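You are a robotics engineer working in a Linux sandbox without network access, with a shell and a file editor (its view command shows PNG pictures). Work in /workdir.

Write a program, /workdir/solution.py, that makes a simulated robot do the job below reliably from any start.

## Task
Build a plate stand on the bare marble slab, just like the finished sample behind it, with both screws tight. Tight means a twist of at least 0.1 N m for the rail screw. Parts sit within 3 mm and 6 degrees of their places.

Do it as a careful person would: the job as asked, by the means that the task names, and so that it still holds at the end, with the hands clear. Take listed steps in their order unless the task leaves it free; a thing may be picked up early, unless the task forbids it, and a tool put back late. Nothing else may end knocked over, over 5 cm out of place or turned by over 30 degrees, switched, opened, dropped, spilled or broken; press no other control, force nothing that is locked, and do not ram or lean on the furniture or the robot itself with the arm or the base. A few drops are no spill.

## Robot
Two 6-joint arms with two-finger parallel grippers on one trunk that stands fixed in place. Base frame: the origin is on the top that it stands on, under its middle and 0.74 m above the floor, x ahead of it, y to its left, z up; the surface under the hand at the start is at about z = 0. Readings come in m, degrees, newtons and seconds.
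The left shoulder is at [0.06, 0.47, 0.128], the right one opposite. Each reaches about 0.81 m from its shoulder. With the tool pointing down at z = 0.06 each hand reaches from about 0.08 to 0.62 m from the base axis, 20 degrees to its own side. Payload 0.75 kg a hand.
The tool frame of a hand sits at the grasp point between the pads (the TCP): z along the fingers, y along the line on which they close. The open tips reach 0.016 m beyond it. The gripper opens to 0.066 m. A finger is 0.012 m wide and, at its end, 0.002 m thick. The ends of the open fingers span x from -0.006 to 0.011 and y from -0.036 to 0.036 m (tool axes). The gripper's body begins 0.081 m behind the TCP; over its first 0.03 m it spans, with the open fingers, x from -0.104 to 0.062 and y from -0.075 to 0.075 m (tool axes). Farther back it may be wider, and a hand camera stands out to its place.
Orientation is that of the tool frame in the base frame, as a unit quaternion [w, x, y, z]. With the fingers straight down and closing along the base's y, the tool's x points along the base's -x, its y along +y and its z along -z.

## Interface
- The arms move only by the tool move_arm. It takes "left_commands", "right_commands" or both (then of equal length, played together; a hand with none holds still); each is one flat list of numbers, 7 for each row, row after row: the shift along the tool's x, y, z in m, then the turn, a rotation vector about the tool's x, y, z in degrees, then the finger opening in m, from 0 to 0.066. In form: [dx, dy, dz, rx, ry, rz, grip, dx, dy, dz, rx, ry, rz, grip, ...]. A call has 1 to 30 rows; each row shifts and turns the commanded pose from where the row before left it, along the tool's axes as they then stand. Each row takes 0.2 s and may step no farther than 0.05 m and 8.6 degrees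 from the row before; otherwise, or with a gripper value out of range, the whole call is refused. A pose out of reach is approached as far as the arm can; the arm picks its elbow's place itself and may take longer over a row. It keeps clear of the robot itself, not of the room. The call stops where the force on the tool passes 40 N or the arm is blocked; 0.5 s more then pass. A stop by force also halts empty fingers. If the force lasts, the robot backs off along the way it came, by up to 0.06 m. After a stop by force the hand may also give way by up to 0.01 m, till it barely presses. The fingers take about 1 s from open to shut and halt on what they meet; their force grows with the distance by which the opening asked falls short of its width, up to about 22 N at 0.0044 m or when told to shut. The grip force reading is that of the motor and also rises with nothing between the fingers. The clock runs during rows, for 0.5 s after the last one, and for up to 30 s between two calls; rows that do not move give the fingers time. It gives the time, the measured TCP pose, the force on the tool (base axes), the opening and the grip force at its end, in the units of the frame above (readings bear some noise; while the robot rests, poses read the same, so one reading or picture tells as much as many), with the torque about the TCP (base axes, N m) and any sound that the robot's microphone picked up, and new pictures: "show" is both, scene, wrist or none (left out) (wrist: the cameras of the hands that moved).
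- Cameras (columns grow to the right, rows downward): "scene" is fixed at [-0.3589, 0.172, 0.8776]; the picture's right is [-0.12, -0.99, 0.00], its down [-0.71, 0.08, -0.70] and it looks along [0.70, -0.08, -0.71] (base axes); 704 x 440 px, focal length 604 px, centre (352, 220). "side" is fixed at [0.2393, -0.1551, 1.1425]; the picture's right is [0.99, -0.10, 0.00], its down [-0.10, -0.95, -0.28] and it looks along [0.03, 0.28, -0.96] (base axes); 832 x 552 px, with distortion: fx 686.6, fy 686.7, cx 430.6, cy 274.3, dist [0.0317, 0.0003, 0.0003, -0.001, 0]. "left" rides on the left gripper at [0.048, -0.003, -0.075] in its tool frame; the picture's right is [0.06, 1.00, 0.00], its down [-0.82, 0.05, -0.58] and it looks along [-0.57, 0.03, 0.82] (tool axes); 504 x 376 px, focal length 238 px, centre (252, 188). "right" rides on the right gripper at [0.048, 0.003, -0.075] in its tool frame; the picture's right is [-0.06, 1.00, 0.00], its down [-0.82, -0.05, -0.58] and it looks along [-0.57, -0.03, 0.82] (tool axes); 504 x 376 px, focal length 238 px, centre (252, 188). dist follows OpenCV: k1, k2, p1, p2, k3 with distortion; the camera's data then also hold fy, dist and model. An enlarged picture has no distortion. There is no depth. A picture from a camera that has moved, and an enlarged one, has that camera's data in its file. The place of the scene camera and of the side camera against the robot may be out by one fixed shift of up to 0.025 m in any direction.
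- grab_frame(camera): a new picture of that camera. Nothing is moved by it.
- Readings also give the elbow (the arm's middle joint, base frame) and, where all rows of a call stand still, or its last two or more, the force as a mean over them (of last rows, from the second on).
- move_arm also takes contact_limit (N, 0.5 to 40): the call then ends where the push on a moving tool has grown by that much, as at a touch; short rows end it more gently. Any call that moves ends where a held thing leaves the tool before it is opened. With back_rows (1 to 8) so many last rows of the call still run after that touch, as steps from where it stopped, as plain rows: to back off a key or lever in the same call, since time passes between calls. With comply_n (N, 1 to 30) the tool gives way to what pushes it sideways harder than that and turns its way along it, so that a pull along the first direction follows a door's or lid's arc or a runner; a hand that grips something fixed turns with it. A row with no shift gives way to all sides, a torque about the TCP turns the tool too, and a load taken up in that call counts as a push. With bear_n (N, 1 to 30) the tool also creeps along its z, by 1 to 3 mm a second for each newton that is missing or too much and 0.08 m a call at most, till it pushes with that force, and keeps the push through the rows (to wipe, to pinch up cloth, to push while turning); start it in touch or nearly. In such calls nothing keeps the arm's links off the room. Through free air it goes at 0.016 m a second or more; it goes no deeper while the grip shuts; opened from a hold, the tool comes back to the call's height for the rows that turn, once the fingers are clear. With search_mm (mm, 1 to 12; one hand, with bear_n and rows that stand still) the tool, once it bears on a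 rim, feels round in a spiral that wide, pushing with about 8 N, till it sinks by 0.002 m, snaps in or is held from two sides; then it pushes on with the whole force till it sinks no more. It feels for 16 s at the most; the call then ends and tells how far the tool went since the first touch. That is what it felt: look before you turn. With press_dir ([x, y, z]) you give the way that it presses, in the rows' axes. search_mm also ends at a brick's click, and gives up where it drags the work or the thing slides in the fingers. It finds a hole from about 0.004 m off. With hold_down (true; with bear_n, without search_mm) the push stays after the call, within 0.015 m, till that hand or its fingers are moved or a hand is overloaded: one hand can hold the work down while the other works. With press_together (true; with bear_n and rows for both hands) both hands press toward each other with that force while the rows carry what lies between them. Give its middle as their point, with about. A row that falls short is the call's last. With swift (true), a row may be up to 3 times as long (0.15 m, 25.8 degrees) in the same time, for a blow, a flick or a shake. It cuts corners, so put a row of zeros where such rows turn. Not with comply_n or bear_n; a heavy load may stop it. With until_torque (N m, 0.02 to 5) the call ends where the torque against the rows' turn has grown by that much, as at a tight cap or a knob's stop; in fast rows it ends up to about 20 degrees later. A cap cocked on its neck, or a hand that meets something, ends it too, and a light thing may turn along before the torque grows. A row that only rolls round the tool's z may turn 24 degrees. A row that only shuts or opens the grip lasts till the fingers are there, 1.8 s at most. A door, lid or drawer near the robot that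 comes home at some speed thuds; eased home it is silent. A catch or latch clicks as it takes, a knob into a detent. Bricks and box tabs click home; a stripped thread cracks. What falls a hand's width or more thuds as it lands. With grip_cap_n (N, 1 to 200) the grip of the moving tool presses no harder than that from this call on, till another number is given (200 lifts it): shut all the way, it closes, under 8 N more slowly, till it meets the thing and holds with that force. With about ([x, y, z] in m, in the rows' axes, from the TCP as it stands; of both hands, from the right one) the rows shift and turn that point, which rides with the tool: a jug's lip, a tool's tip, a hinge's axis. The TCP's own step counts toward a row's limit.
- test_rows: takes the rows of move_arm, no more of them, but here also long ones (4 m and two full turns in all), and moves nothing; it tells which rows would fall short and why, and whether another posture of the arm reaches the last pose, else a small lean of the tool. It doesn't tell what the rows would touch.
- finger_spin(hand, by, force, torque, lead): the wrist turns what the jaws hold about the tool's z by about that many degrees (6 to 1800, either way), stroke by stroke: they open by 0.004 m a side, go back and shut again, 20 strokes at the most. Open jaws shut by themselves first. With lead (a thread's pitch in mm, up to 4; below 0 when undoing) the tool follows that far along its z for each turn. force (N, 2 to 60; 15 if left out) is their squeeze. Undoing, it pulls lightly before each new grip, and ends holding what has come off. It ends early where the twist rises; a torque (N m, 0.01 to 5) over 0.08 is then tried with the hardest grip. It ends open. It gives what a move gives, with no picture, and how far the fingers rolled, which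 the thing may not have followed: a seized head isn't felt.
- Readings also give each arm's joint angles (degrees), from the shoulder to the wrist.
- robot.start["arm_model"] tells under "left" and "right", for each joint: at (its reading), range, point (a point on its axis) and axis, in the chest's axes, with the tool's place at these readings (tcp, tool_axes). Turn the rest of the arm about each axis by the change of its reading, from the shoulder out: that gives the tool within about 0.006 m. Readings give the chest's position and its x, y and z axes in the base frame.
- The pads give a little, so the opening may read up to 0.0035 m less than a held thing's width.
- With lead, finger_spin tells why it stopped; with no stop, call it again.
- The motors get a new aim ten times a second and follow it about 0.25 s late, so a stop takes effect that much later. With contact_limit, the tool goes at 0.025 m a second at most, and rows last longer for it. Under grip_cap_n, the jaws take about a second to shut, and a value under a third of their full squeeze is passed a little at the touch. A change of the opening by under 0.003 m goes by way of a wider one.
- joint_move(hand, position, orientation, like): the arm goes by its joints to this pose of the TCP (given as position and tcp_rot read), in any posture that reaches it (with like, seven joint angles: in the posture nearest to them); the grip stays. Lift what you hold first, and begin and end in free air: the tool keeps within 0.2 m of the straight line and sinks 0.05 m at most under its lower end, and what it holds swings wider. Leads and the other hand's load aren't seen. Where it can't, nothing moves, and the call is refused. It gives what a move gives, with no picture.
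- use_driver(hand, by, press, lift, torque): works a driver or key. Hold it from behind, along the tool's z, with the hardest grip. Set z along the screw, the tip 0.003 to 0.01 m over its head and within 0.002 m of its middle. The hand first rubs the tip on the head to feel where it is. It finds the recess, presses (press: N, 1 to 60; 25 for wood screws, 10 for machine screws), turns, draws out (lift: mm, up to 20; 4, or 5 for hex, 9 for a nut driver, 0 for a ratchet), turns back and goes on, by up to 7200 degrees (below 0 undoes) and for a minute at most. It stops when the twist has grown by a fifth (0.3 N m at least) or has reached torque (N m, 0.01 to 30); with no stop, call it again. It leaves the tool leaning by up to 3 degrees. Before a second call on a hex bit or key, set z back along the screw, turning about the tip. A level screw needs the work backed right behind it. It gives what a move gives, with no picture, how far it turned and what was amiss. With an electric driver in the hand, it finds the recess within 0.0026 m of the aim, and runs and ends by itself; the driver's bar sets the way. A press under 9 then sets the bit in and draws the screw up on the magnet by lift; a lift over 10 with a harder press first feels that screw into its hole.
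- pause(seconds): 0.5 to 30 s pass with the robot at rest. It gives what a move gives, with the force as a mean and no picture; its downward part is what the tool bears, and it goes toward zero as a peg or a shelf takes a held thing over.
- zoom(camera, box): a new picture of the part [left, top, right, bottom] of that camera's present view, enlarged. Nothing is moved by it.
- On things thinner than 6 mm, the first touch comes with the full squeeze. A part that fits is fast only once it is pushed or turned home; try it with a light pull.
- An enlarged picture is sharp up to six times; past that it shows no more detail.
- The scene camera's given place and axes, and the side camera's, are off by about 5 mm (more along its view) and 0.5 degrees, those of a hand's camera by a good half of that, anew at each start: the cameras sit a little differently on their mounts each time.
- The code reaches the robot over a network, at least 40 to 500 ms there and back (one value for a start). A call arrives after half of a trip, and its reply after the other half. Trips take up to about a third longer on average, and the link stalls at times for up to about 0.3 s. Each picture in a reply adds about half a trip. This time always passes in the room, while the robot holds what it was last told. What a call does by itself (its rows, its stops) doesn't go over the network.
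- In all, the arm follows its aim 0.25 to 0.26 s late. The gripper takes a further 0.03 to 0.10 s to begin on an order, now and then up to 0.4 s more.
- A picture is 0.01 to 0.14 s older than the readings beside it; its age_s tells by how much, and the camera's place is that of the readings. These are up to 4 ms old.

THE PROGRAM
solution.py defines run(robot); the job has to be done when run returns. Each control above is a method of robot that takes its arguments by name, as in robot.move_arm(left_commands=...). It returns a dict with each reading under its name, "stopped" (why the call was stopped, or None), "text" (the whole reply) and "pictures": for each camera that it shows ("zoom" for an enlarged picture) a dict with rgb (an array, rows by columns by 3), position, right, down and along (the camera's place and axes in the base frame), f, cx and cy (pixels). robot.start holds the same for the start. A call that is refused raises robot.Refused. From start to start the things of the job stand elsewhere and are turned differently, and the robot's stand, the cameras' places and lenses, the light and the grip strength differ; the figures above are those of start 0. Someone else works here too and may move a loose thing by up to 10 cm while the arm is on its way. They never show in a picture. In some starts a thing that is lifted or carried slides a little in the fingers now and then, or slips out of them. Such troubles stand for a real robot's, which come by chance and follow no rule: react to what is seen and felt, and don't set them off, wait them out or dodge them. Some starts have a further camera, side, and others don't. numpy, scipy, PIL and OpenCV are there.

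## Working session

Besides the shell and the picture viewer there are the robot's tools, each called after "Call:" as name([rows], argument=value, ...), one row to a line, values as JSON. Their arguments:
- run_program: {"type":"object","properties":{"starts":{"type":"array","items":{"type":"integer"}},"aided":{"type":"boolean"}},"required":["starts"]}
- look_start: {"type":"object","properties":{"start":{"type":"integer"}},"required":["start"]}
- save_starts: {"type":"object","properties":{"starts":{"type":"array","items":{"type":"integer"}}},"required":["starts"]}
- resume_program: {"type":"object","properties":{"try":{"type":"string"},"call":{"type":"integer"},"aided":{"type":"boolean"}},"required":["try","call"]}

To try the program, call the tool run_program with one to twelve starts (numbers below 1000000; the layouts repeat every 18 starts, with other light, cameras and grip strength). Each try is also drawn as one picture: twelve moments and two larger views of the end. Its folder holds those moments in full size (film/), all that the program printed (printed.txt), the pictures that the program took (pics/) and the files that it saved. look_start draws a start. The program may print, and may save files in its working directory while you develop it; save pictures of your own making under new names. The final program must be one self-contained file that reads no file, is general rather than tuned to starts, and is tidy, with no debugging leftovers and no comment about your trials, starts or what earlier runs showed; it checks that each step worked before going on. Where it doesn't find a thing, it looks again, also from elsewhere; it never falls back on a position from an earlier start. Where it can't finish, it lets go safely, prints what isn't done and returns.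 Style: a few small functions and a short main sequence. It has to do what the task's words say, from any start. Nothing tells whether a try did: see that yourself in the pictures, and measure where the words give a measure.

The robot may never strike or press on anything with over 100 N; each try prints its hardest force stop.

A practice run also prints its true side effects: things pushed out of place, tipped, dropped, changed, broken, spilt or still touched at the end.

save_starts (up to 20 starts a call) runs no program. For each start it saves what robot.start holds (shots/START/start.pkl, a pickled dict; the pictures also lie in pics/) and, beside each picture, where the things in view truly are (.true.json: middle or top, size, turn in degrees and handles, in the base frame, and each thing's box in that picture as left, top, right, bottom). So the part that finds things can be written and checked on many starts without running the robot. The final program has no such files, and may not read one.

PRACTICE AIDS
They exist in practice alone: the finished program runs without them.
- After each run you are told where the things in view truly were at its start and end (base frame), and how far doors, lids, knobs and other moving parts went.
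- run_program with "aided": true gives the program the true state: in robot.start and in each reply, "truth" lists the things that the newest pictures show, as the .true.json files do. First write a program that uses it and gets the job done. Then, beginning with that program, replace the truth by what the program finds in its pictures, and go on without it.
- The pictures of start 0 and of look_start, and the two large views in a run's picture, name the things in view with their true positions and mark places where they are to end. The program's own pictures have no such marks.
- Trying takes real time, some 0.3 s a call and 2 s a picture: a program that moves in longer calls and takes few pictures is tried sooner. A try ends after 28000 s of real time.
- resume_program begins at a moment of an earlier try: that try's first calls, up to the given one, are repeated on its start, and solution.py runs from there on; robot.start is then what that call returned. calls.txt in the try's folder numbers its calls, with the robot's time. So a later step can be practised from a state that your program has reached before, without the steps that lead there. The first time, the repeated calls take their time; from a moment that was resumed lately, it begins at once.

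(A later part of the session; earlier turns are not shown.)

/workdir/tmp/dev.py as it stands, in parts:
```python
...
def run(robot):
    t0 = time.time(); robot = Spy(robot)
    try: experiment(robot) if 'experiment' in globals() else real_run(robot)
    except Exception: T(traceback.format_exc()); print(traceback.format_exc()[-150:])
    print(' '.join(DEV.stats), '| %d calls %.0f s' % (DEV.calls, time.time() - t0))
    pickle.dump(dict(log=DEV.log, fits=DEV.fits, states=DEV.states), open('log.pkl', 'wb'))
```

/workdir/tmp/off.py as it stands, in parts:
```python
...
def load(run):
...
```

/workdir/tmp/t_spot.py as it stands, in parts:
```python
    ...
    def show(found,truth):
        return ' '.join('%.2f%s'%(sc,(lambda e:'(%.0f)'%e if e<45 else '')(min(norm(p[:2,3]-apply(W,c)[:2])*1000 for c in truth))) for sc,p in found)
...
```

```bash
cd /workdir; cat > tmp/slabmove.py <<'E'
import sys,glob,pickle,numpy as np
for r in sorted(sum([glob.glob('runs/'+p) for p in sys.argv[1:]],[])):
    d=pickle.load(open(r+'/log.pkl','rb')); marks=[(int(l.split()[0]),' '.join(l.split()[2:])) for l in open(r+'/trace.txt') if '===' in l]
    last={}; out=[]
    for i,(n,k,rep) in enumerate(d['log']):
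        for t in rep.get('truth') or []:
            if t['name']=='rail screw' and abs(t['centre'][2]-0.029)<0.0045 and t['centre'][0]>0.19 and t['centre'][1]<0.195:
                key=round((t['centre'][0]-0.012)/0.09); p=np.array(t['centre'][:2])*1000
                key=next((k for k in last if np.linalg.norm(last[k][1]-p)<30),len(last))
                if key in last and key==0 and np.linalg.norm(p-last[key][1])>1.9:
                    out.append('%d-%d %s %s'%(last[key][0],i+1,[m for c,m in marks if c<=last[key][0]][-1],(p-last[key][1]).round()))
                last[key]=(i+1,p)
    print(r[5:],'; '.join(out))
E
python3 tmp/slabmove.py '057*' '056*' '053*'; python3 - <<'E'
import pickle,numpy as np
d=pickle.load(open('runs/057_start55/log.pkl','rb'))
for i in list(range(381,388))+list(range(414,434)):
    n,k,r=d['log'][i-1]; print(i,r.get('left_position'),r.get('left_ft_force'),r.get('left_wrist_torque'),r.get('left_opening'),r['left_joint angles'][-1])
E
```

```text
053_start20 696-698 drive [3. 1.]
053_start21 
053_start23 238-239 mount screw 4 [-3.  1.]
053_start24 
053_start26 
053_start27 238-239 run_down [-2.  1.]
053_start29 
053_start30 
053_start31 
053_start32 182-183 run_down [-2.  1.]; 590-591 drive [-2.  1.]
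053_start33 164-165 run_down [-2.  0.]
053_start43 176-177 run_down [-2.  1.]; 275-276 run_down [-3.  1.]
056_start21 
056_start31 
056_start36 
056_start37 
056_start40 
056_start44 
056_start45 180-181 run_down [-2.  1.]
056_start46 214-215 run_down [-2.  1.]
056_start49 443-444 drive [2. 0.]
056_start51 
056_start52 509-510 drive [-2.  1.]; 510-511 drive [-2.  1.]
056_start53 
057_start49 
057_start54 323-324 run_down [-2.  1.]; 452-454 drive [-5.  2.]
057_start55 152-153 run_down [-2.  1.]; 157-158 run_down [-2.  1.]; 159-160 run_down [ 5. -3.]; 428-429 drive [-5.  2.]; 429-431 drive [-6.  3.]
057_start56 
057_start57 182-183 run_down [-2.  0.]; 278-279 run_down [-2.  0.]
057_start58 709-710 drive [-2.  1.]
057_start60 
057_start61 148-149 run_down [-2.  1.]; 173-174 run_down [-4.  1.]
057_start63 
057_start64 
057_start66 
057_start68 
381 [0.403, 0.1223, 0.2246] [10.3, -9.4, 3.7] [0.15, 0.08, 0.03] 0.0316 134.3
382 [0.4022, 0.123, 0.2137] [9.7, -9.2, 2.9] [0.13, 0.18, -0.04] 0.0316 133.8
383 [0.4011, 0.1236, 0.2092] [8.1, -8.6, 3.6] [0.22, 0.14, 0.0] 0.0316 134.1
384 [0.4014, 0.123, 0.2086] [-5.8, 4.0, -2.1] [-0.22, -0.2, 0.01] 0.0316 133.7
385 [0.4014, 0.122, 0.208] [-6.6, 6.8, -2.1] [-0.12, -0.12, 0.02] 0.0316 129.1
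386 [0.4008, 0.1197, 0.2078] [-2.4, 2.0, -1.1] [-0.12, -0.14, 0.03] 0.0316 124.5
387 [0.4007, 0.1192, 0.2073] [5.4, -5.8, 7.0] [0.25, 0.11, 0.03] 0.0316 119.2
414 [0.3729, 0.1214, 0.2074] [7.1, -6.0, 9.1] [0.02, -0.06, 0.01] 0.0316 -13.3
415 [0.3724, 0.123, 0.207] [6.8, -8.3, 8.5] [-0.02, -0.06, -0.01] 0.0316 -18.6
416 [0.3719, 0.124, 0.2072] [6.3, -7.7, 8.5] [0.06, -0.03, 0.02] 0.0316 -23.4
417 [0.3723, 0.127, 0.207] [2.5, -1.9, 1.4] [-0.35, -0.46, 0.0] 0.0316 -28.7
418 [0.3727, 0.1279, 0.2071] [1.8, -2.6, 4.3] [0.14, 0.12, 0.01] 0.0316 -33.2
419 [0.3733, 0.1296, 0.207] [3.2, -3.7, 5.7] [-0.1, -0.09, 0.03] 0.0316 -38.8
420 [0.3735, 0.1303, 0.2073] [4.3, -6.1, 6.6] [0.17, -0.04, 0.07] 0.0316 -43.6
421 [0.374, 0.1317, 0.207] [5.9, -6.4, 8.1] [0.19, 0.04, 0.12] 0.0316 -48.4
422 [0.3743, 0.1327, 0.2071] [3.3, -4.5, 3.7] [0.06, -0.02, 0.19] 0.0316 -53.4
423 [0.3751, 0.1338, 0.2071] [2.6, -3.0, 1.2] [-0.3, -0.33, 0.13] 0.0316 -58.8
424 [0.3759, 0.1348, 0.2071] [3.8, -3.9, 2.9] [-0.19, -0.18, 0.19] 0.0316 -63.5
425 [0.3766, 0.1353, 0.2071] [4.8, -4.1, 2.9] [-0.19, -0.24, 0.24] 0.0316 -68.4
426 [0.3774, 0.1362, 0.2069] [7.7, -7.2, 8.6] [-0.03, -0.1, 0.29] 0.0316 -73.2
427 [0.3783, 0.1377, 0.2071] [7.1, -9.5, 6.5] [-0.21, -0.2, 0.37] 0.0316 -78.1
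428 [0.3792, 0.1384, 0.2072] [-3.7, 3.9, -10.6] [-0.66, -0.56, 0.39] 0.0316 -82.8
429 [0.3761, 0.1376, 0.2109] [-7.5, 7.1, -18.2] [-0.2, -0.24, 0.18] 0.0316 -82.3
430 [0.3739, 0.1351, 0.2215] [-8.4, 6.6, -19.6] [-0.51, -0.16, 0.12] 0.0316 -81.5
431 [0.2161, -0.0087, 0.2363] [-3.7, 10.8, -6.2] [-0.16, -0.03, 0.0] 0.0313 27.0
432 [0.2166, -0.0099, 0.2193] [5.1, -15.2, 4.9] [0.17, 0.06, 0.04] 0.0313 27.0
433 [0.2166, -0.0098, 0.2194] [5.4, -14.5, 3.0] [0.19, 0.07, -0.03] 0.0313 27.0
```

```bash
cd /workdir; ls runs/057_start55/film; python3 -c "
import cv2; im=cv2.imread('runs/057_start55/film.png'); print(im.shape); h=im.shape[0]; cv2.imwrite('tmp/a.png', im[int(h*0.58):])"
```

```text
00_0s.png
01_37s.png
02_77s.png
03_101s.png
04_144s.png
05_203s.png
06_286s.png
07_396s.png
08_553s.png
09_646s.png
10_756s.png
11_840s.png
(1000, 1280, 3)
```

View /workdir/tmp/a.png

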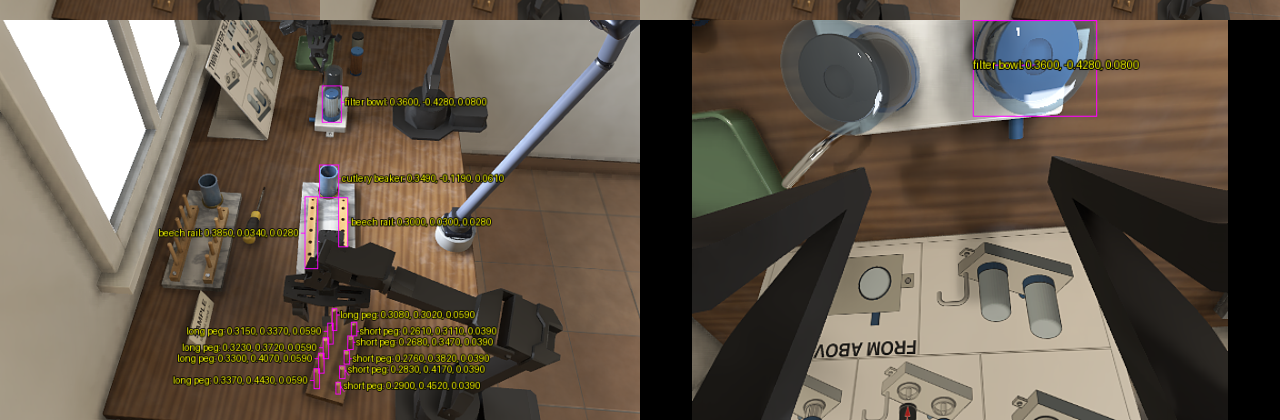

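```bash
cd /workdir; python3 - <<'E'
import pickle
d=pickle.load(open('runs/057_start55/log.pkl','rb'))
for f in d['fits']:
    if 445<f['call']<485: print(f['call'],f['where'],f['count'],round(f['share'],2),end=' | ')
E
python3 - <<'E'
import pickle,subprocess
d=pickle.load(open('/workdir/runs/057_start55/log.pkl','rb'))
c=sorted({f['call'] for f in d['fits'] if f['call']>445})[:4]
subprocess.run(['python3','tmp/show.py','057_start55','2','1.4',*map(str,c)],cwd='/workdir')
E
```

```text
447 gauge/refit 3 0.04 | 454  102 0.31 | 454  47 0.28 | 458  41 0.25 | 458  62 0.19 | 462  36 0.19 | 462  48 0.21 | 469  132 0.41 | 469  50 0.31 | 473  40 0.23 | 473  52 0.16 | 477  32 0.17 | 477  72 0.3 | 484  104 0.32 | 484  46 0.28 | 
```

View /workdir/tmp/a.png

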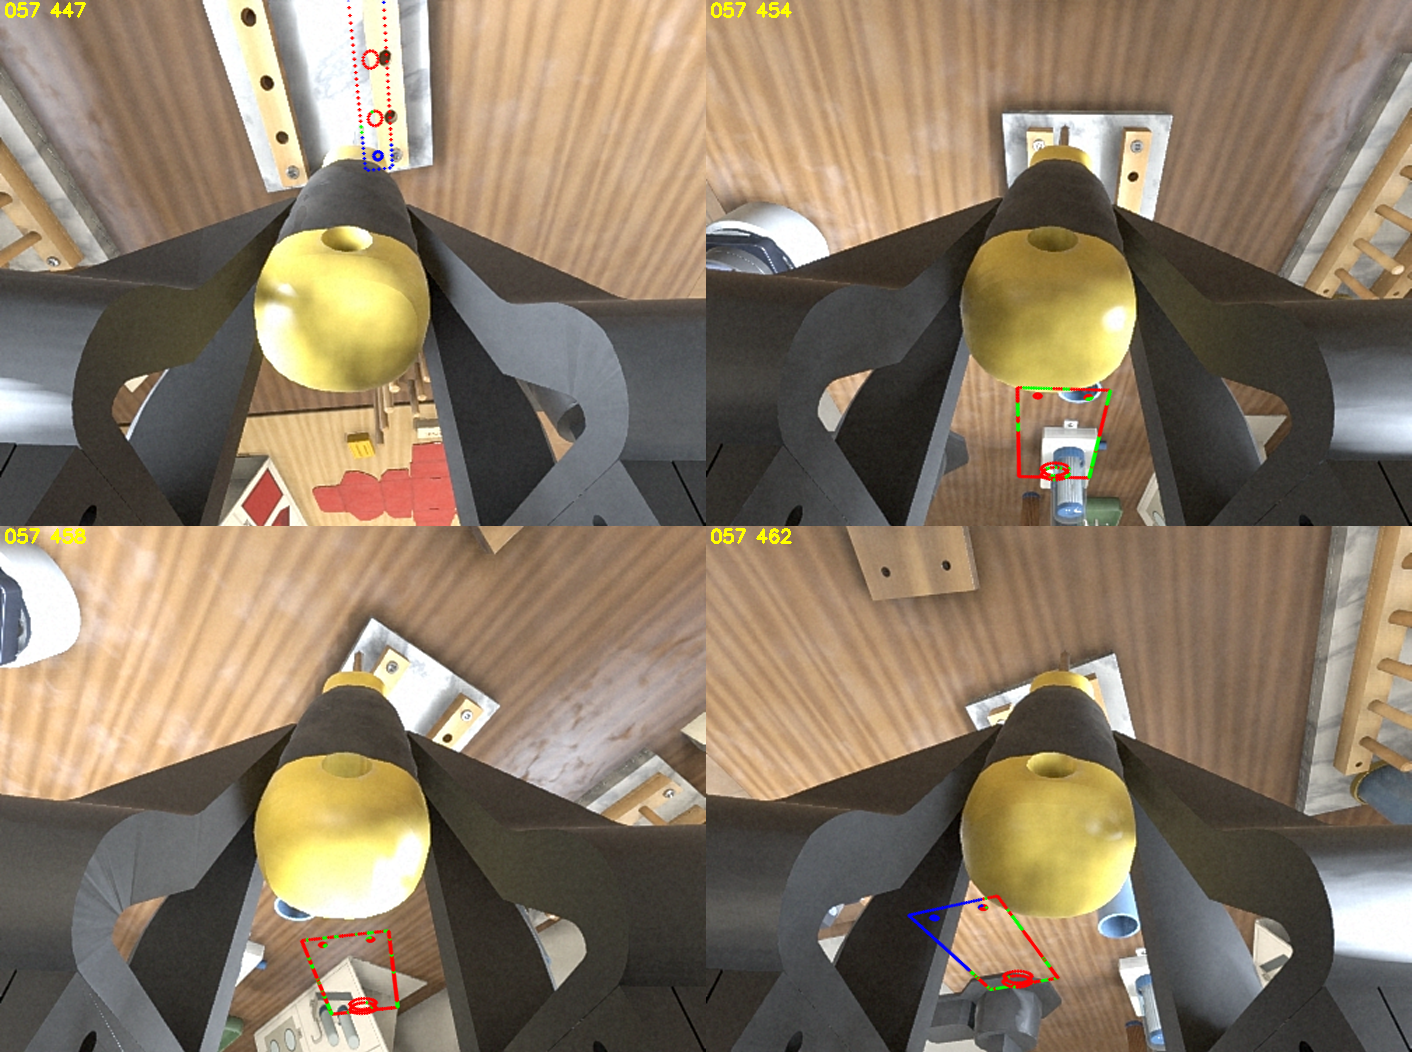

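```bash
cd /workdir; wc -l src/*.py; cat src/g_driver.py src/h_job.py
```

```text
  293 src/a_base.py
  242 src/b_vision.py
  207 src/c_things.py
  108 src/d_motion.py
  124 src/e_survey.py
  200 src/f_parts.py
  225 src/g_driver.py
   71 src/h_job.py
 1470 total
# ---------------------------------------------------------------- running the screws down by hand

STROKE = (135, -135)  # the wrist's roll in degrees at the start and at the end of a stroke
HEAD, BESIDE = 0.004, -0.015  # the height of a screw's head, and where the rail is touched beside it
FINGERTIPS, LOOSE_GRIP = np.array([0, 0, TIP]), 0.018


def over(screw, tip, height, roll=STROKE[0], aside=0.0):
    """The pose with a tip at a height over the rail at a screw, and the wrist rolled so many degrees."""
    point = apply(screw.support.pose, (0, RAIL_END + aside, RAIL[2] + height))
    ahead = np.degrees(np.arctan2(*(point - SHOULDER)[1::-1]))
    return tool_pose(point, ahead + roll) @ pose(-tip)


def roll_to(arm, screw, tip, height, roll, push=0.0):
    tools = [over(screw, tip, height, angle) for angle in np.linspace(arm.roll, roll, 30)]
    arm.follow(tools, 3, free=False, push=push, swift=True)


def touch(arm, screw, tip, start, aside=0.0):
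    """Lowers a tip from a height till it bears on something; gives its height there."""
    for height in np.arange(start, -0.025, -0.003):
        tool = over(screw, tip, height, aside=aside)
        arm.move(tool, 0.2, free=False)
        short = arm.miss(tool, tip)[2]
        if short > 0.002:
            return height + short
    raise Trouble("the hand meets nothing at the screw")


def feel_rail(bench, screw, tip):
    """Touches the rail beside a screw with a tip; gives how much farther the tip stands out than was thought."""
    bench.travel(over(screw, tip, 0.025, aside=BESIDE), LOW if bench.held else 0.0)
    refit(bench, screw.support)
    longer = touch(bench.arm, screw, tip, 0.006, BESIDE)
    bench.arm.move(over(screw, tip, longer + 0.018, aside=BESIDE), 0.5, free=False)
    return longer


def twirl(arm, screw, tip, height):
    """One stroke of the fingers. They turn the screw above its thread, and so draw the rail into line."""
    roll_to(arm, screw, tip, height + 0.003, STROKE[0])
    arm.move(over(screw, tip, height), 0.2, free=False)
    arm.fingers(0)
    screw.support.seat = screw.support.home
    roll_to(arm, screw, tip, height, STROKE[1], push=4)
    arm.fingers(LOOSE_GRIP)


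def run_down(bench, screw):
    """Turns a screw in with the fingers, till they feel that its head is nearly down on the rail."""
    arm = bench.arm
    for _ in range(4):
        check(bench, screw.support)
        arm.grip = 0
        tip = FINGERTIPS + (0, 0, feel_rail(bench, screw, FINGERTIPS))
        arm.move(over(screw, tip, 0.017))
        head = touch(arm, screw, tip, 0.009)
        arm.move(over(screw, tip, head + 0.008), 0.5, free=False)
        arm.fingers(LOOSE_GRIP)
        if abs(head - HEAD) < 0.0015:
            screw.home = screw.seat = screw.home @ shift(z=-screw.travel)
            return
        for height in np.arange(head - 0.006, -0.002, -0.00075)[:8]:
            twirl(arm, screw, tip, max(height, -0.001))
        arm.move(over(screw, tip, 0.02, arm.roll), 0.5, free=False)
    raise Trouble("a screw does not go down")


# ---------------------------------------------------------------- the screwdriver

PRESS, TWIST = 10.0, 0.3  # its push in N, and the twist in N m that it gives a screw


def easiest(bench, options):
    """Of some lists of poses for the hand with the screwdriver, each with a cost, the one that is least trouble."""
    room, body = bench.room(), hand_points(bench.driver.gap)
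    cost, tools = min(((cost + strain(room, body, tools[-1], tools), tools) for cost, tools in options),
                      key=lambda option: option[0])
    if cost == np.inf:
        raise Trouble("there is no room to lay the screwdriver down")
    return tools


def resting_place(bench):
    """The pose of the hand that lays the screwdriver as near to where it lay as can be reached with ease."""
    driver, options = bench.driver, []
    grip = inv(driver.centre) @ shift(y=driver.slid) @ driver.grip
    for x, y, angle in product((0, -0.012, -0.024), (0, 0.012, 0.024), range(-20, 21, 4)):
        tool = shift(x, y) @ driver.home @ driver.centre @ turn(2, np.radians(angle)) @ grip
        cost = 10 * ((np.hypot(x, y) / 0.05) ** 2 + (angle / 30) ** 2)
        options.append((cost, [*approach(tool), shift(0.004, -0.004) @ tool, tool]))
    return easiest(bench, options)[-1]


def lay_down(bench, rest):
    arm, driver = bench.arm, bench.driver
    arm.move(shift(z=0.004) @ rest, 0.4, free=False)
    arm.move(rest, 0.2, free=False)
    driver.base = None
    let_go(arm, driver)


def take_driver(bench):
    """Takes up the screwdriver. If it can't be gripped straight where it lies, it is first laid more handily."""
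    for _ in range(3):
        if abs(fetch(bench, bench.driver)) < np.radians(6):
            return
        lay_down(bench, resting_place(bench))
    raise Trouble("the hand can't get a straight grip on the screwdriver")


def swing_upright(bench):
    """Swings the screwdriver in the fingers till it points along them, with its tip set against a rail."""
    arm, driver = bench.arm, bench.driver
    middle, (x, _, z) = driver.middle, driver.tip - driver.middle
    start, end = np.arctan2(-x, z), middle[0] / driver.hold

    def tool(lean, back=0.0):
        length, level = (np.interp(lean, (start - 0.25, start), ends)
                         for ends in ((driver.hold, np.hypot(x, z)), (0.027, 0.02)))
        place = (RAIL_X[1] - RAIL[0] / 2 - 0.0025 - back - length * np.sin(lean), 0.05, level + length * np.cos(lean))
        return bench.slab.pose @ tool_pose(place, 0) @ pose(-middle)

    bench.travel(tool(start, 0.025), LOW)
    arm.move(tool(start), 0.3, free=False)
    arm.follow([tool(lean) for lean in np.linspace(start, end - 0.015, 12)], 0.3, free=False)
    driver.point_at(np.array([0, 0, middle[2] + driver.hold]))
    arm.move(shift(z=0.025) @ tool(end, 0.015), 0.3, free=False)


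def tip_scores(drawn, cell):
    """How much each place of a map looks like the end of a dark bar that points along x."""
    x, y = kernel_grid(0.01, cell, 0)
    x += 0.0025
    beyond = np.hypot(np.maximum(x, 0), y) - 0.0027
    inside, outside, steps = beyond < -0.0004, abs(beyond - 0.00125) < 0.00075, []
    for side in ((x < 0) & (y < 0), (x < 0) & (y > 0), x > 0.7 * abs(y)):
        light, dark = outside & side, inside & side
        steps.append(correlate(drawn, light / light.sum() - dark / dark.sum()))
    return np.pad((np.min(steps, 0) + np.mean(steps, 0))[45:-45, 45:-45], 45)


def find_tip(bench):
    """Finds the tip in the hand: it shows at the same place against two stretches of table in front of the slab."""
    arm, driver, area, cell, maps = bench.arm, bench.driver, (-0.033, -0.033, 0.033, 0.033), 0.00025, []
    for place in (0.0, 0.08, 0.04, -0.02):
        bench.travel(bench.slab.pose @ tool_pose((-0.125, place, 0.05 + driver.tip[2]), -45), LOW)
        view = arm.zoom(arm.look(), apply(arm.pose, driver.tip))
        drawn, _ = plan(view, np.log(view.bright + 0.01) - 2 * view.vivid, driver.tip[2], area, cell, arm.pose)
        maps.append(tip_scores(drawn, cell))
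        (score, tip), (rival, _) = peaks([np.min(maps[-2:], 0)], [0], area, cell, 2, 0.008)
        if len(maps) > 1 and score > rival + 0.25:
            return driver.point_at(np.r_[tip[:2, 3], driver.tip[2]])
    raise Trouble("the tip of the screwdriver is not seen")


def gauge(bench, screw):
    """Measures where the tip is in the hand: along the line of sight by touch, and across it by eye."""
    driver = bench.driver
    find_tip(bench)
    longer, sight_line = feel_rail(bench, screw, driver.tip), driver.tip - bench.arm.mount[:3, 3]
    driver.point_at(driver.tip + longer * sight_line / sight_line[2])
    if abs(driver.slid) > 0.02:
        raise Trouble("the screwdriver has slid far in the fingers")
    find_tip(bench)


def turn_home(arm, screw, tip, height):
    """One stroke of the screwdriver, in small steps; tells whether the wrist came to bear the full twist."""
    twists = [0.0]
    for roll in np.arange(*STROKE, -5):
        arm.follow([over(screw, tip, height, roll)], free=False, push=PRESS)
        twists.append(arm.reply["left_wrist_torque"][2])
        if min(twists[-2:]) > TWIST:
            return True
    return False


def drive(bench, screw):
    """Turns a screw with the screwdriver till it is tight, measuring the tip anew for each stroke."""
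    arm = bench.arm
    for count in range(10):
        gauge(bench, screw)
        tip = apply(spiral(count, 0.0005), bench.driver.tip)
        bench.travel(over(screw, tip, HEAD + 0.015), LOW)
        refit(bench, screw.support)
        arm.hover(over(screw, tip, HEAD + 0.003), tip)
        height = touch(arm, screw, tip, HEAD - 0.004)
        screw.tight = height > 0.0005 and turn_home(arm, screw, tip, height)
        arm.move(over(screw, tip, 0.015, arm.roll), 0.4, free=False)
        if screw.tight:
            return
    raise Trouble("a screw does not come tight")


def put_back(bench):
    """Swings the screwdriver back, by lowering it about its tip, and lays it down."""
    driver, rest = bench.driver, resting_place(bench)
    lying, length, slope = (rest @ inv(driver.grip))[:3, :3], driver.hold + driver.slid, np.arcsin(driver.axis[2, 2])
    arc = [pose(lying @ [0, np.cos(angle) - np.cos(slope), np.sin(angle) - np.sin(slope)] * length) @ rest
           for angle in np.linspace(np.arcsin(-driver.grip[2, 2]) + 0.05, slope + 0.015, 12)]
    arc = easiest(bench, [(100 * y, [shift(y=y) @ tool for tool in arc]) for y in np.arange(0, 0.15, 0.01)])
    bench.travel(arc[0], LOW)
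    bench.arm.follow(arc, 0.3, free=False)
    lay_down(bench, rest)


def tighten(bench):
    """Tightens the screws with the screwdriver, and puts it back."""
    driver = bench.driver
    if bench.held:
        put_back(bench)
    take_driver(bench)
    swing_upright(bench)
    for screw in bench.screws:
        if not screw.tight:
            drive(bench, screw)
    put_back(bench)
    survey(bench, [driver])
    off = to_vector(inv(driver.home @ driver.centre) @ driver.pose @ driver.centre)
    if norm(off[:3]) > 0.047 or norm(off[3:]) > np.radians(28):
        raise Trouble("the screwdriver is not back in its place")


# ---------------------------------------------------------------- the job

PARKED = tool_pose((0.31, 0.4, 0.27), -90)


def back_off(bench):
    """Gets the hand into free air after something went wrong. A part that slipped out is sought where it was."""
    arm, part = bench.arm, bench.held
    with suppress(Trouble):
        arm.fingers(arm.grip)
    if part and arm.opening < part.width / 2:
        part.base, part.seat = part.origin
    if not bench.held:
        arm.fingers(min(OPEN, max(arm.opening + 0.012, LOOSE_GRIP)))
    arm.move(within_reach(shift(z=0.03) @ arm.pose), 0.4, free=False)
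    arm.anchor()


def attempt(step, bench, *parts):
    """Does a step, and goes back over it if it did not work."""
    for count in range(6):
        try:
            if count:
                back_off(bench)
            if not bench.slab.base:
                bench.slab.settle(TABLE, levelled(find_slab(bench).pose))
            return step(bench, *parts)
        except (Trouble, bench.arm.robot.Refused) as trouble:
            print("That did not work:", trouble)
    raise Trouble("giving up")


def set_aside(bench):
    """Puts what the hand holds back where it was taken, and draws the hand clear."""
    back_off(bench)
    part = bench.held
    if part is bench.driver:
        put_back(bench)
    elif part:
        bench.travel(shift(z=0.025) @ part.taken_at, LOW)
        bench.arm.move(part.taken_at, 0.2, free=False)
        part.base, part.seat = part.origin
        let_go(bench.arm, part)
    bench.travel(PARKED, HIGH)


def build(bench):
    park_right_arm(bench.arm.robot)
    study_slab(bench)
    survey(bench, [bench.beaker, *bench.rails, bench.block])
    for part in (bench.beaker, *bench.rails):
        attempt(mount, bench, part)
    for screw in bench.screws:
        attempt(mount, bench, screw)
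        attempt(run_down, bench, screw)
    attempt(tighten, bench)
    for peg in bench.pegs:
        attempt(mount, bench, peg)
    bench.travel(PARKED, HIGH)


def run(robot):
    bench = Bench(Arm(robot))
    try:
        build(bench)
    except (Trouble, robot.Refused) as trouble:
        undone = [f"placing a {part.name}" for part in bench.parts if not part.placed]
        undone += ["tightening a screw" for screw in bench.screws if not screw.tight]
        print(f"Stopped ({trouble}). Not done:", ", ".join(undone))
        with suppress(Trouble, robot.Refused):
            set_aside(bench)
```

```bash
cd /workdir; cat src/d_motion.py src/e_survey.py
```

```text
# ---------------------------------------------------------------- moving among the things

FINGER_SECTIONS = np.array([(-0.081, -0.03, 0.025, 0.043), (-0.04, -0.015, 0.02, 0.026), (-0.02, -0.008, 0.014, 0.016),
                            (0, -0.006, 0.011, 0.007), (TIP, -0.006, 0.011, 0.003)])
HAND_BODY = np.vstack([cloud((x0, -y, z0), (x1, y, z1), 0.012) for x0, x1, y, z0, z1 in (
    (-0.035, 0.025, 0.076, -0.11, -0.075), (0.02, 0.066, 0.016, -0.098, -0.066), (-0.105, 0, 0.028, -0.15, -0.081),
    (-0.035, 0.035, 0.04, -0.2, -0.11))])
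ROBOT_BODY = np.vstack([post(0.05, 0.06), post(0.022, 0.17), post(0.1, 0.02) + SHOULDER * (1, 1, 0),
                        post(0.06, 0.1) + SHOULDER * (1, 1, 0)])
BEHIND_SLAB = np.vstack([cloud((x, -0.1, 0), (0.4, y, z), 0.01) for x, y, z in (
    (0.243, 0.22, 0.02), (0.265, 0.22, 0.04), (0.272, 0.22, 0.09), (0.29, 0.22, 0.13))]
    + [cloud((0.255, 0.22, 0), (0.4, 0.38, 0.06), 0.01)])
HIGH, LOW, NEAR_BY = 0.135, 0.065, 0.05


def hand_points(opening):
    levels = np.linspace(-0.081, TIP, 17)
    sections = zip(*(np.interp(levels, FINGER_SECTIONS[:, 0], column) for column in FINGER_SECTIONS.T))
    finger = np.array([(x, opening / 2 + y, z) for z, x0, x1, thick in sections
                       for x in np.linspace(x0, x1, 5) for y in np.linspace(0, thick, 3)])
    return np.vstack([finger, finger * (1, -1, 1), HAND_BODY])


def clearance(room, body, tools):
    """The least distance between a body that rides on the tool and the room, up to 2 cm."""
    points = np.vstack([apply(tool, body) for tool in tools])
    gap = room.query(points[points[:, 2] < 0.15], distance_upper_bound=0.02)[0].min(initial=0.02)
    return gap if points[:, 2].min() > 0 else 0.0


def reachable(tool):
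    q = inverse(tool)
    return q is not None and q[2] > np.radians(34)


def within_reach(tool):
    """A pose, drawn toward the shoulder or away from it as far as is needed to reach it."""
    way = (SHOULDER - tool[:3, 3]) * [1, 1, 0]
    for part in sorted(np.arange(-0.6, 0.6, 0.01), key=abs):
        if reachable(pose(part * way) @ tool):
            return pose(part * way) @ tool
    raise Trouble("a pose is out of reach")


def strain(room, body, tool, others):
    """How awkward a pose is to work at, with the other poses that go with it; infinite if it can't be done."""
    tools = [tool, *others]
    if not all(map(reachable, tools)):
        return np.inf
    q, gap = np.array([inverse(each) for each in tools]), clearance(room, body, tools)
    if gap < 0.0025 or abs(q - q[0]).max() > 1.2:
        return np.inf
    margin = np.minimum(q - JOINT_LOW, JOINT_HIGH - q).min()
    return (q[0, 3] / 0.8) ** 2 + (q[0, 5] / 2) ** 2 + 0.1 / (margin + 0.02) + (0.012 / gap) ** 2


def raised(tool, body, level):
    lack = level - apply(tool, body)[:, 2].min()
    return within_reach(shift(z=lack) @ tool) if lack > 0 else tool


def backed_off(tool, level):
    """A pose, drawn back along the fingers till their tips are at a level, and no less than NEAR_BY."""
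    return tool @ shift(z=min(-NEAR_BY, TIP + (level - tool[2, 3]) / tool[2, 2]))


class Bench:
    """The things on the table, and the arm among them."""

    def __init__(self, arm):
        self.arm, self.slab, self.block = arm, Slab(), Block()
        self.beaker = Beaker(self.slab, shift(0, RING_Y, SLAB[2]))
        self.rails = [Rail(self.slab, shift(x, RAIL_Y, SLAB[2])) for x in RAIL_X[::-1]]
        self.driver, self.screws, self.pegs = Driver(None, None), [], []
        for rail, length, x in zip(self.rails, (0.105, 0.065), (0.024, -0.024)):
            self.screws.append(self.block.stock(Screw(rail, shift(0, RAIL_END, -0.002)), x, -0.112))
            self.pegs += [self.block.stock(Peg(rail, shift(0, y, 0.005), length), x, 0.036 * (2 - k))
                          for k, y in enumerate(PEG_HOLES)]
        self.parts = [self.beaker, *self.rails, *self.screws, *self.pegs]

    @property
    def held(self):
        return next((part for part in (*self.parts, self.driver) if part.base is self.arm), None)

    def room(self, without=None):
        things = [thing for thing in (self.slab, self.block, self.driver, *self.parts)
                  if thing is not without and thing.root.base is TABLE]
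        behind = [apply(self.slab.pose, BEHIND_SLAB)] if self.slab.base else []
        return cKDTree(np.vstack([ROBOT_BODY, *behind, *(apply(thing.pose, thing.points) for thing in things)]))

    def travel(self, tool, lowest=0.0):
        """Goes up, across and down to a pose, no higher than is needed to pass over everything."""
        arm, part, room = self.arm, self.held, self.room()
        body = (np.vstack([hand_points(part.width), apply(part.seat, part.points)]) if part
                else hand_points(max(arm.grip, arm.opening)))
        ways = []
        for level in np.arange(lowest, 0.19, 0.012):
            ends = [raised(end, body, level) for end in (arm.pose, tool)]
            path = [raised(step, body, level) for step in arm.sweep(*ends)]
            ways.append((min(clearance(room, body, path), 0.011), -level, path))
            if ways[-1][0] > 0.01:
                break
        path = max(ways, key=lambda way: way[:2])[2]
        for leg in (straight(arm.pose, path[0]), path, straight(path[-1], tool)):
            if norm(to_vector(inv(arm.pose) @ leg[-1]) / np.repeat([0.003, 0.02], 3)) > 1:
                arm.follow(leg)


# ---------------------------------------------------------------- calibrating on the slab, and finding the parts

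LOOSE = np.repeat([0.03, 0.1], 3)
FLAT = np.array([0.006, 0.006, 0.001, 0.005, 0.005, 0.05])
NEAR = np.array([0.002, 0.002, 0.001, 0.005, 0.005, 0.015])
SLAB_VIEWS = ((-90, 0, 0), (-75, 25, 0), (-60, 5, 22), (-50, 10, -25), (0, 0, 0), (20, 0, -20),
              (-125, 15, 10), (-165, 0, 15))
OVERVIEWS = [[tool_pose((x, y, 0.27), yaw) for y in ys] for x, yaw, ys in (
    (0.31, -90, (0.1, 0.25, 0.4, 0.55)), (0.22, -60, (0.15, 0.25, 0.35)), (0.42, -100, (0.2, 0.35, 0.5, 0.65)))]
BEHIND_VIEWS = [[tool_pose((x, y, z), yaw, 10) for y in (0.18, 0.06)] for x, z, yaw in (
    (0.15, 0.17, -90), (0.08, 0.2, -50))]


def spot_slab(view):
    """Places where a view shows a pale, unwarm oblong of the slab's size."""
    area, cell, yaws = (-0.1, -0.45, 0.75, 0.45), 0.005, np.radians(np.arange(-40, 41, 4))
    drawn, valid = plan(view, 0.3 * np.log(view.bright + 0.01) - abs(view.vivid), SLAB[2], area, cell)
    scores = []
    for yaw in yaws:
        x, y = kernel_grid(0.2, cell, yaw)
        beyond = np.maximum(abs(x) - SLAB[0] / 2, abs(y) - SLAB[1] / 2)
        inside, cover = patch_mean(drawn, valid, beyond < 0)
        outside, _ = patch_mean(drawn, valid, (beyond > 0) & (beyond < 0.025))
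        scores.append((inside - outside) * np.clip(cover / 0.7, 0, 1))
    return [place for _, place in peaks(scores, yaws, area, cell, 2, 0.12)]


def find_slab(bench):
    for place, yaw in (((0.3, 0.17, 0.26), -90), ((0.24, 0.14, 0.26), -60), ((0.36, 0.2, 0.26), -110)):
        bench.travel(tool_pose(place, yaw), HIGH)
        view = bench.arm.look()
        fits = [Fit(view, bench.slab.edges, guess, LOOSE, (16, 16, 10, 6, 4, 2, 2)) for guess in spot_slab(view)]
        fits = [fit for fit in fits if fit.share > 0.55 and fit.count > 100]
        if fits:
            return min(fits, key=lambda fit: fit.pose[0, 3])
    raise Trouble("the slab was not found")


def calibrate(arm, fits, nominal):
    """Finds the joint offsets, camera mount and lean of the stand that bring all sightings of the slab to agree."""
    spread = np.r_[[0.01] * 2, [0.06] * 3, [0.003] * 3, [0.005] * 3, 0.004, 0.01, 0.01, 1, 1, 1]
    floor = np.diag(np.repeat([1.5e-4, 5e-4], 3) ** 2)
    weights = [np.linalg.cholesky(inv(fit.doubt + floor)).T for fit in fits]

    def errors(x):
        arm.offsets, arm.mount = np.r_[0, x[:5]], nominal @ from_vector(x[5:11])
        arm.stand = pose(SHOULDER) @ from_vector([0, 0, *x[11:14], 0]) @ pose(-SHOULDER)
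        back = inv(on_table(*x[14:]))
        return np.concatenate([w @ to_vector(back @ fit.pose) for w, fit in zip(weights, fits)] + [x / spread])

    start = np.r_[np.zeros(14), fits[-1].pose[:2, 3], heading(fits[-1].pose)]
    result = least_squares(errors, start, x_scale=np.minimum(spread, 0.03), max_nfev=6)
    result = least_squares(errors, result.x, x_scale=np.minimum(spread, 0.03), loss="cauchy", f_scale=2, max_nfev=6)
    misfit = np.sqrt(np.mean(errors(result.x) ** 2))
    return on_table(*result.x[14:]), misfit


def study_slab(bench):
    """Looks at the bare slab from many sides and calibrates the arm on it."""
    arm, nominal = bench.arm, bench.arm.mount
    for _ in range(3):
        fits = [find_slab(bench)]
        slab, misfit = calibrate(arm, fits, nominal)
        for yaw, pitch, roll in SLAB_VIEWS:
            away = shift(0.08 * abs(np.sin(np.radians(yaw))), 0, -0.19)
            bench.travel(within_reach(slab @ tool_pose((0, 0.02, 0.02), yaw, pitch, roll) @ away), HIGH)
            fit = Fit(arm.look(), bench.slab.edges, slab, LOOSE, (16, 10, 6, 4, 2, 2))
            if fit.share > 0.6:
                fits.append(fit)
                slab, misfit = calibrate(arm, fits, nominal)
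        if len(fits) >= len(SLAB_VIEWS) - 1 and misfit < 1.5:
            return bench.slab.settle(TABLE, slab)
    raise Trouble("the views of the slab do not agree")


def levelled(place):
    return on_table(*place[:2, 3], heading(place))


def refit(bench, thing, spread=NEAR, shifts=()):
    """Takes a picture, and corrects from it the place of a thing, with all that it stands on."""
    root, view = thing.root, bench.arm.look()
    others = [part for part in (*bench.parts, bench.driver)
              if part is not thing and part.root.base and (part.root is not thing or thing is bench.slab)]
    clear = view.without(apply(part.pose, part.points) for part in others)
    guess = levelled(root.seat) @ inv(root.seat) @ thing.pose
    fits = [Fit(clear, thing.edges, guess @ step, spread) for step in (np.eye(4), *shifts)]
    fit = fits[best_of(fits)]
    if fit.share > 0.3 and fit.count > 25:
        root.seat = fit.pose @ inv(thing.pose) @ root.seat
    elif fit.share <= 0.3 and fit.visible > 40:
        root.base = None
        raise Trouble(f"the {thing.name} is not where it was")
    return view


def is_free(bench, place, thing):
    """Whether a place is neither the sample's nor that of another thing of the same kind."""
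    x, y, _ = apply(inv(bench.slab.pose), place[:3, 3])
    twins = [part for part in bench.parts if part.name == thing.name and part.root.base is TABLE]
    return not (x > 0.24 and y < 0.22) and all(abs(apply(inv(twin.pose), place[:3, 3])[:2] / (0.02, 0.2)).max() > 1
                                               for twin in twins)


def survey(bench, things):
    """Finds things on the table, looking from one row of places and then from others."""
    behind = [[bench.slab.pose @ tool for tool in tools] for tools in BEHIND_VIEWS]
    for tools in behind + OVERVIEWS if bench.driver in things else OVERVIEWS + behind:
        views = []
        for tool in tools:
            bench.arm.grip = OPEN
            bench.travel(within_reach(tool), HIGH)
            views.append(bench.arm.look())
        for thing in (thing for thing in things if not thing.base):
            for score, guess in spot(views, thing.marks, thing.yaws, 8):
                fit = max((Fit(view, thing.edges, guess, FLAT, (4, 3, 2, 2)) for view in views), key=lambda f: f.count)
                if score > thing.sure and fit.share > 0.4 and is_free(bench, guess, thing):
                    thing.settle(TABLE, levelled(fit.pose))
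                    break
        if all(thing.base for thing in things):
            return
    raise Trouble("not found: " + ", ".join(thing.name for thing in things if not thing.base))
```

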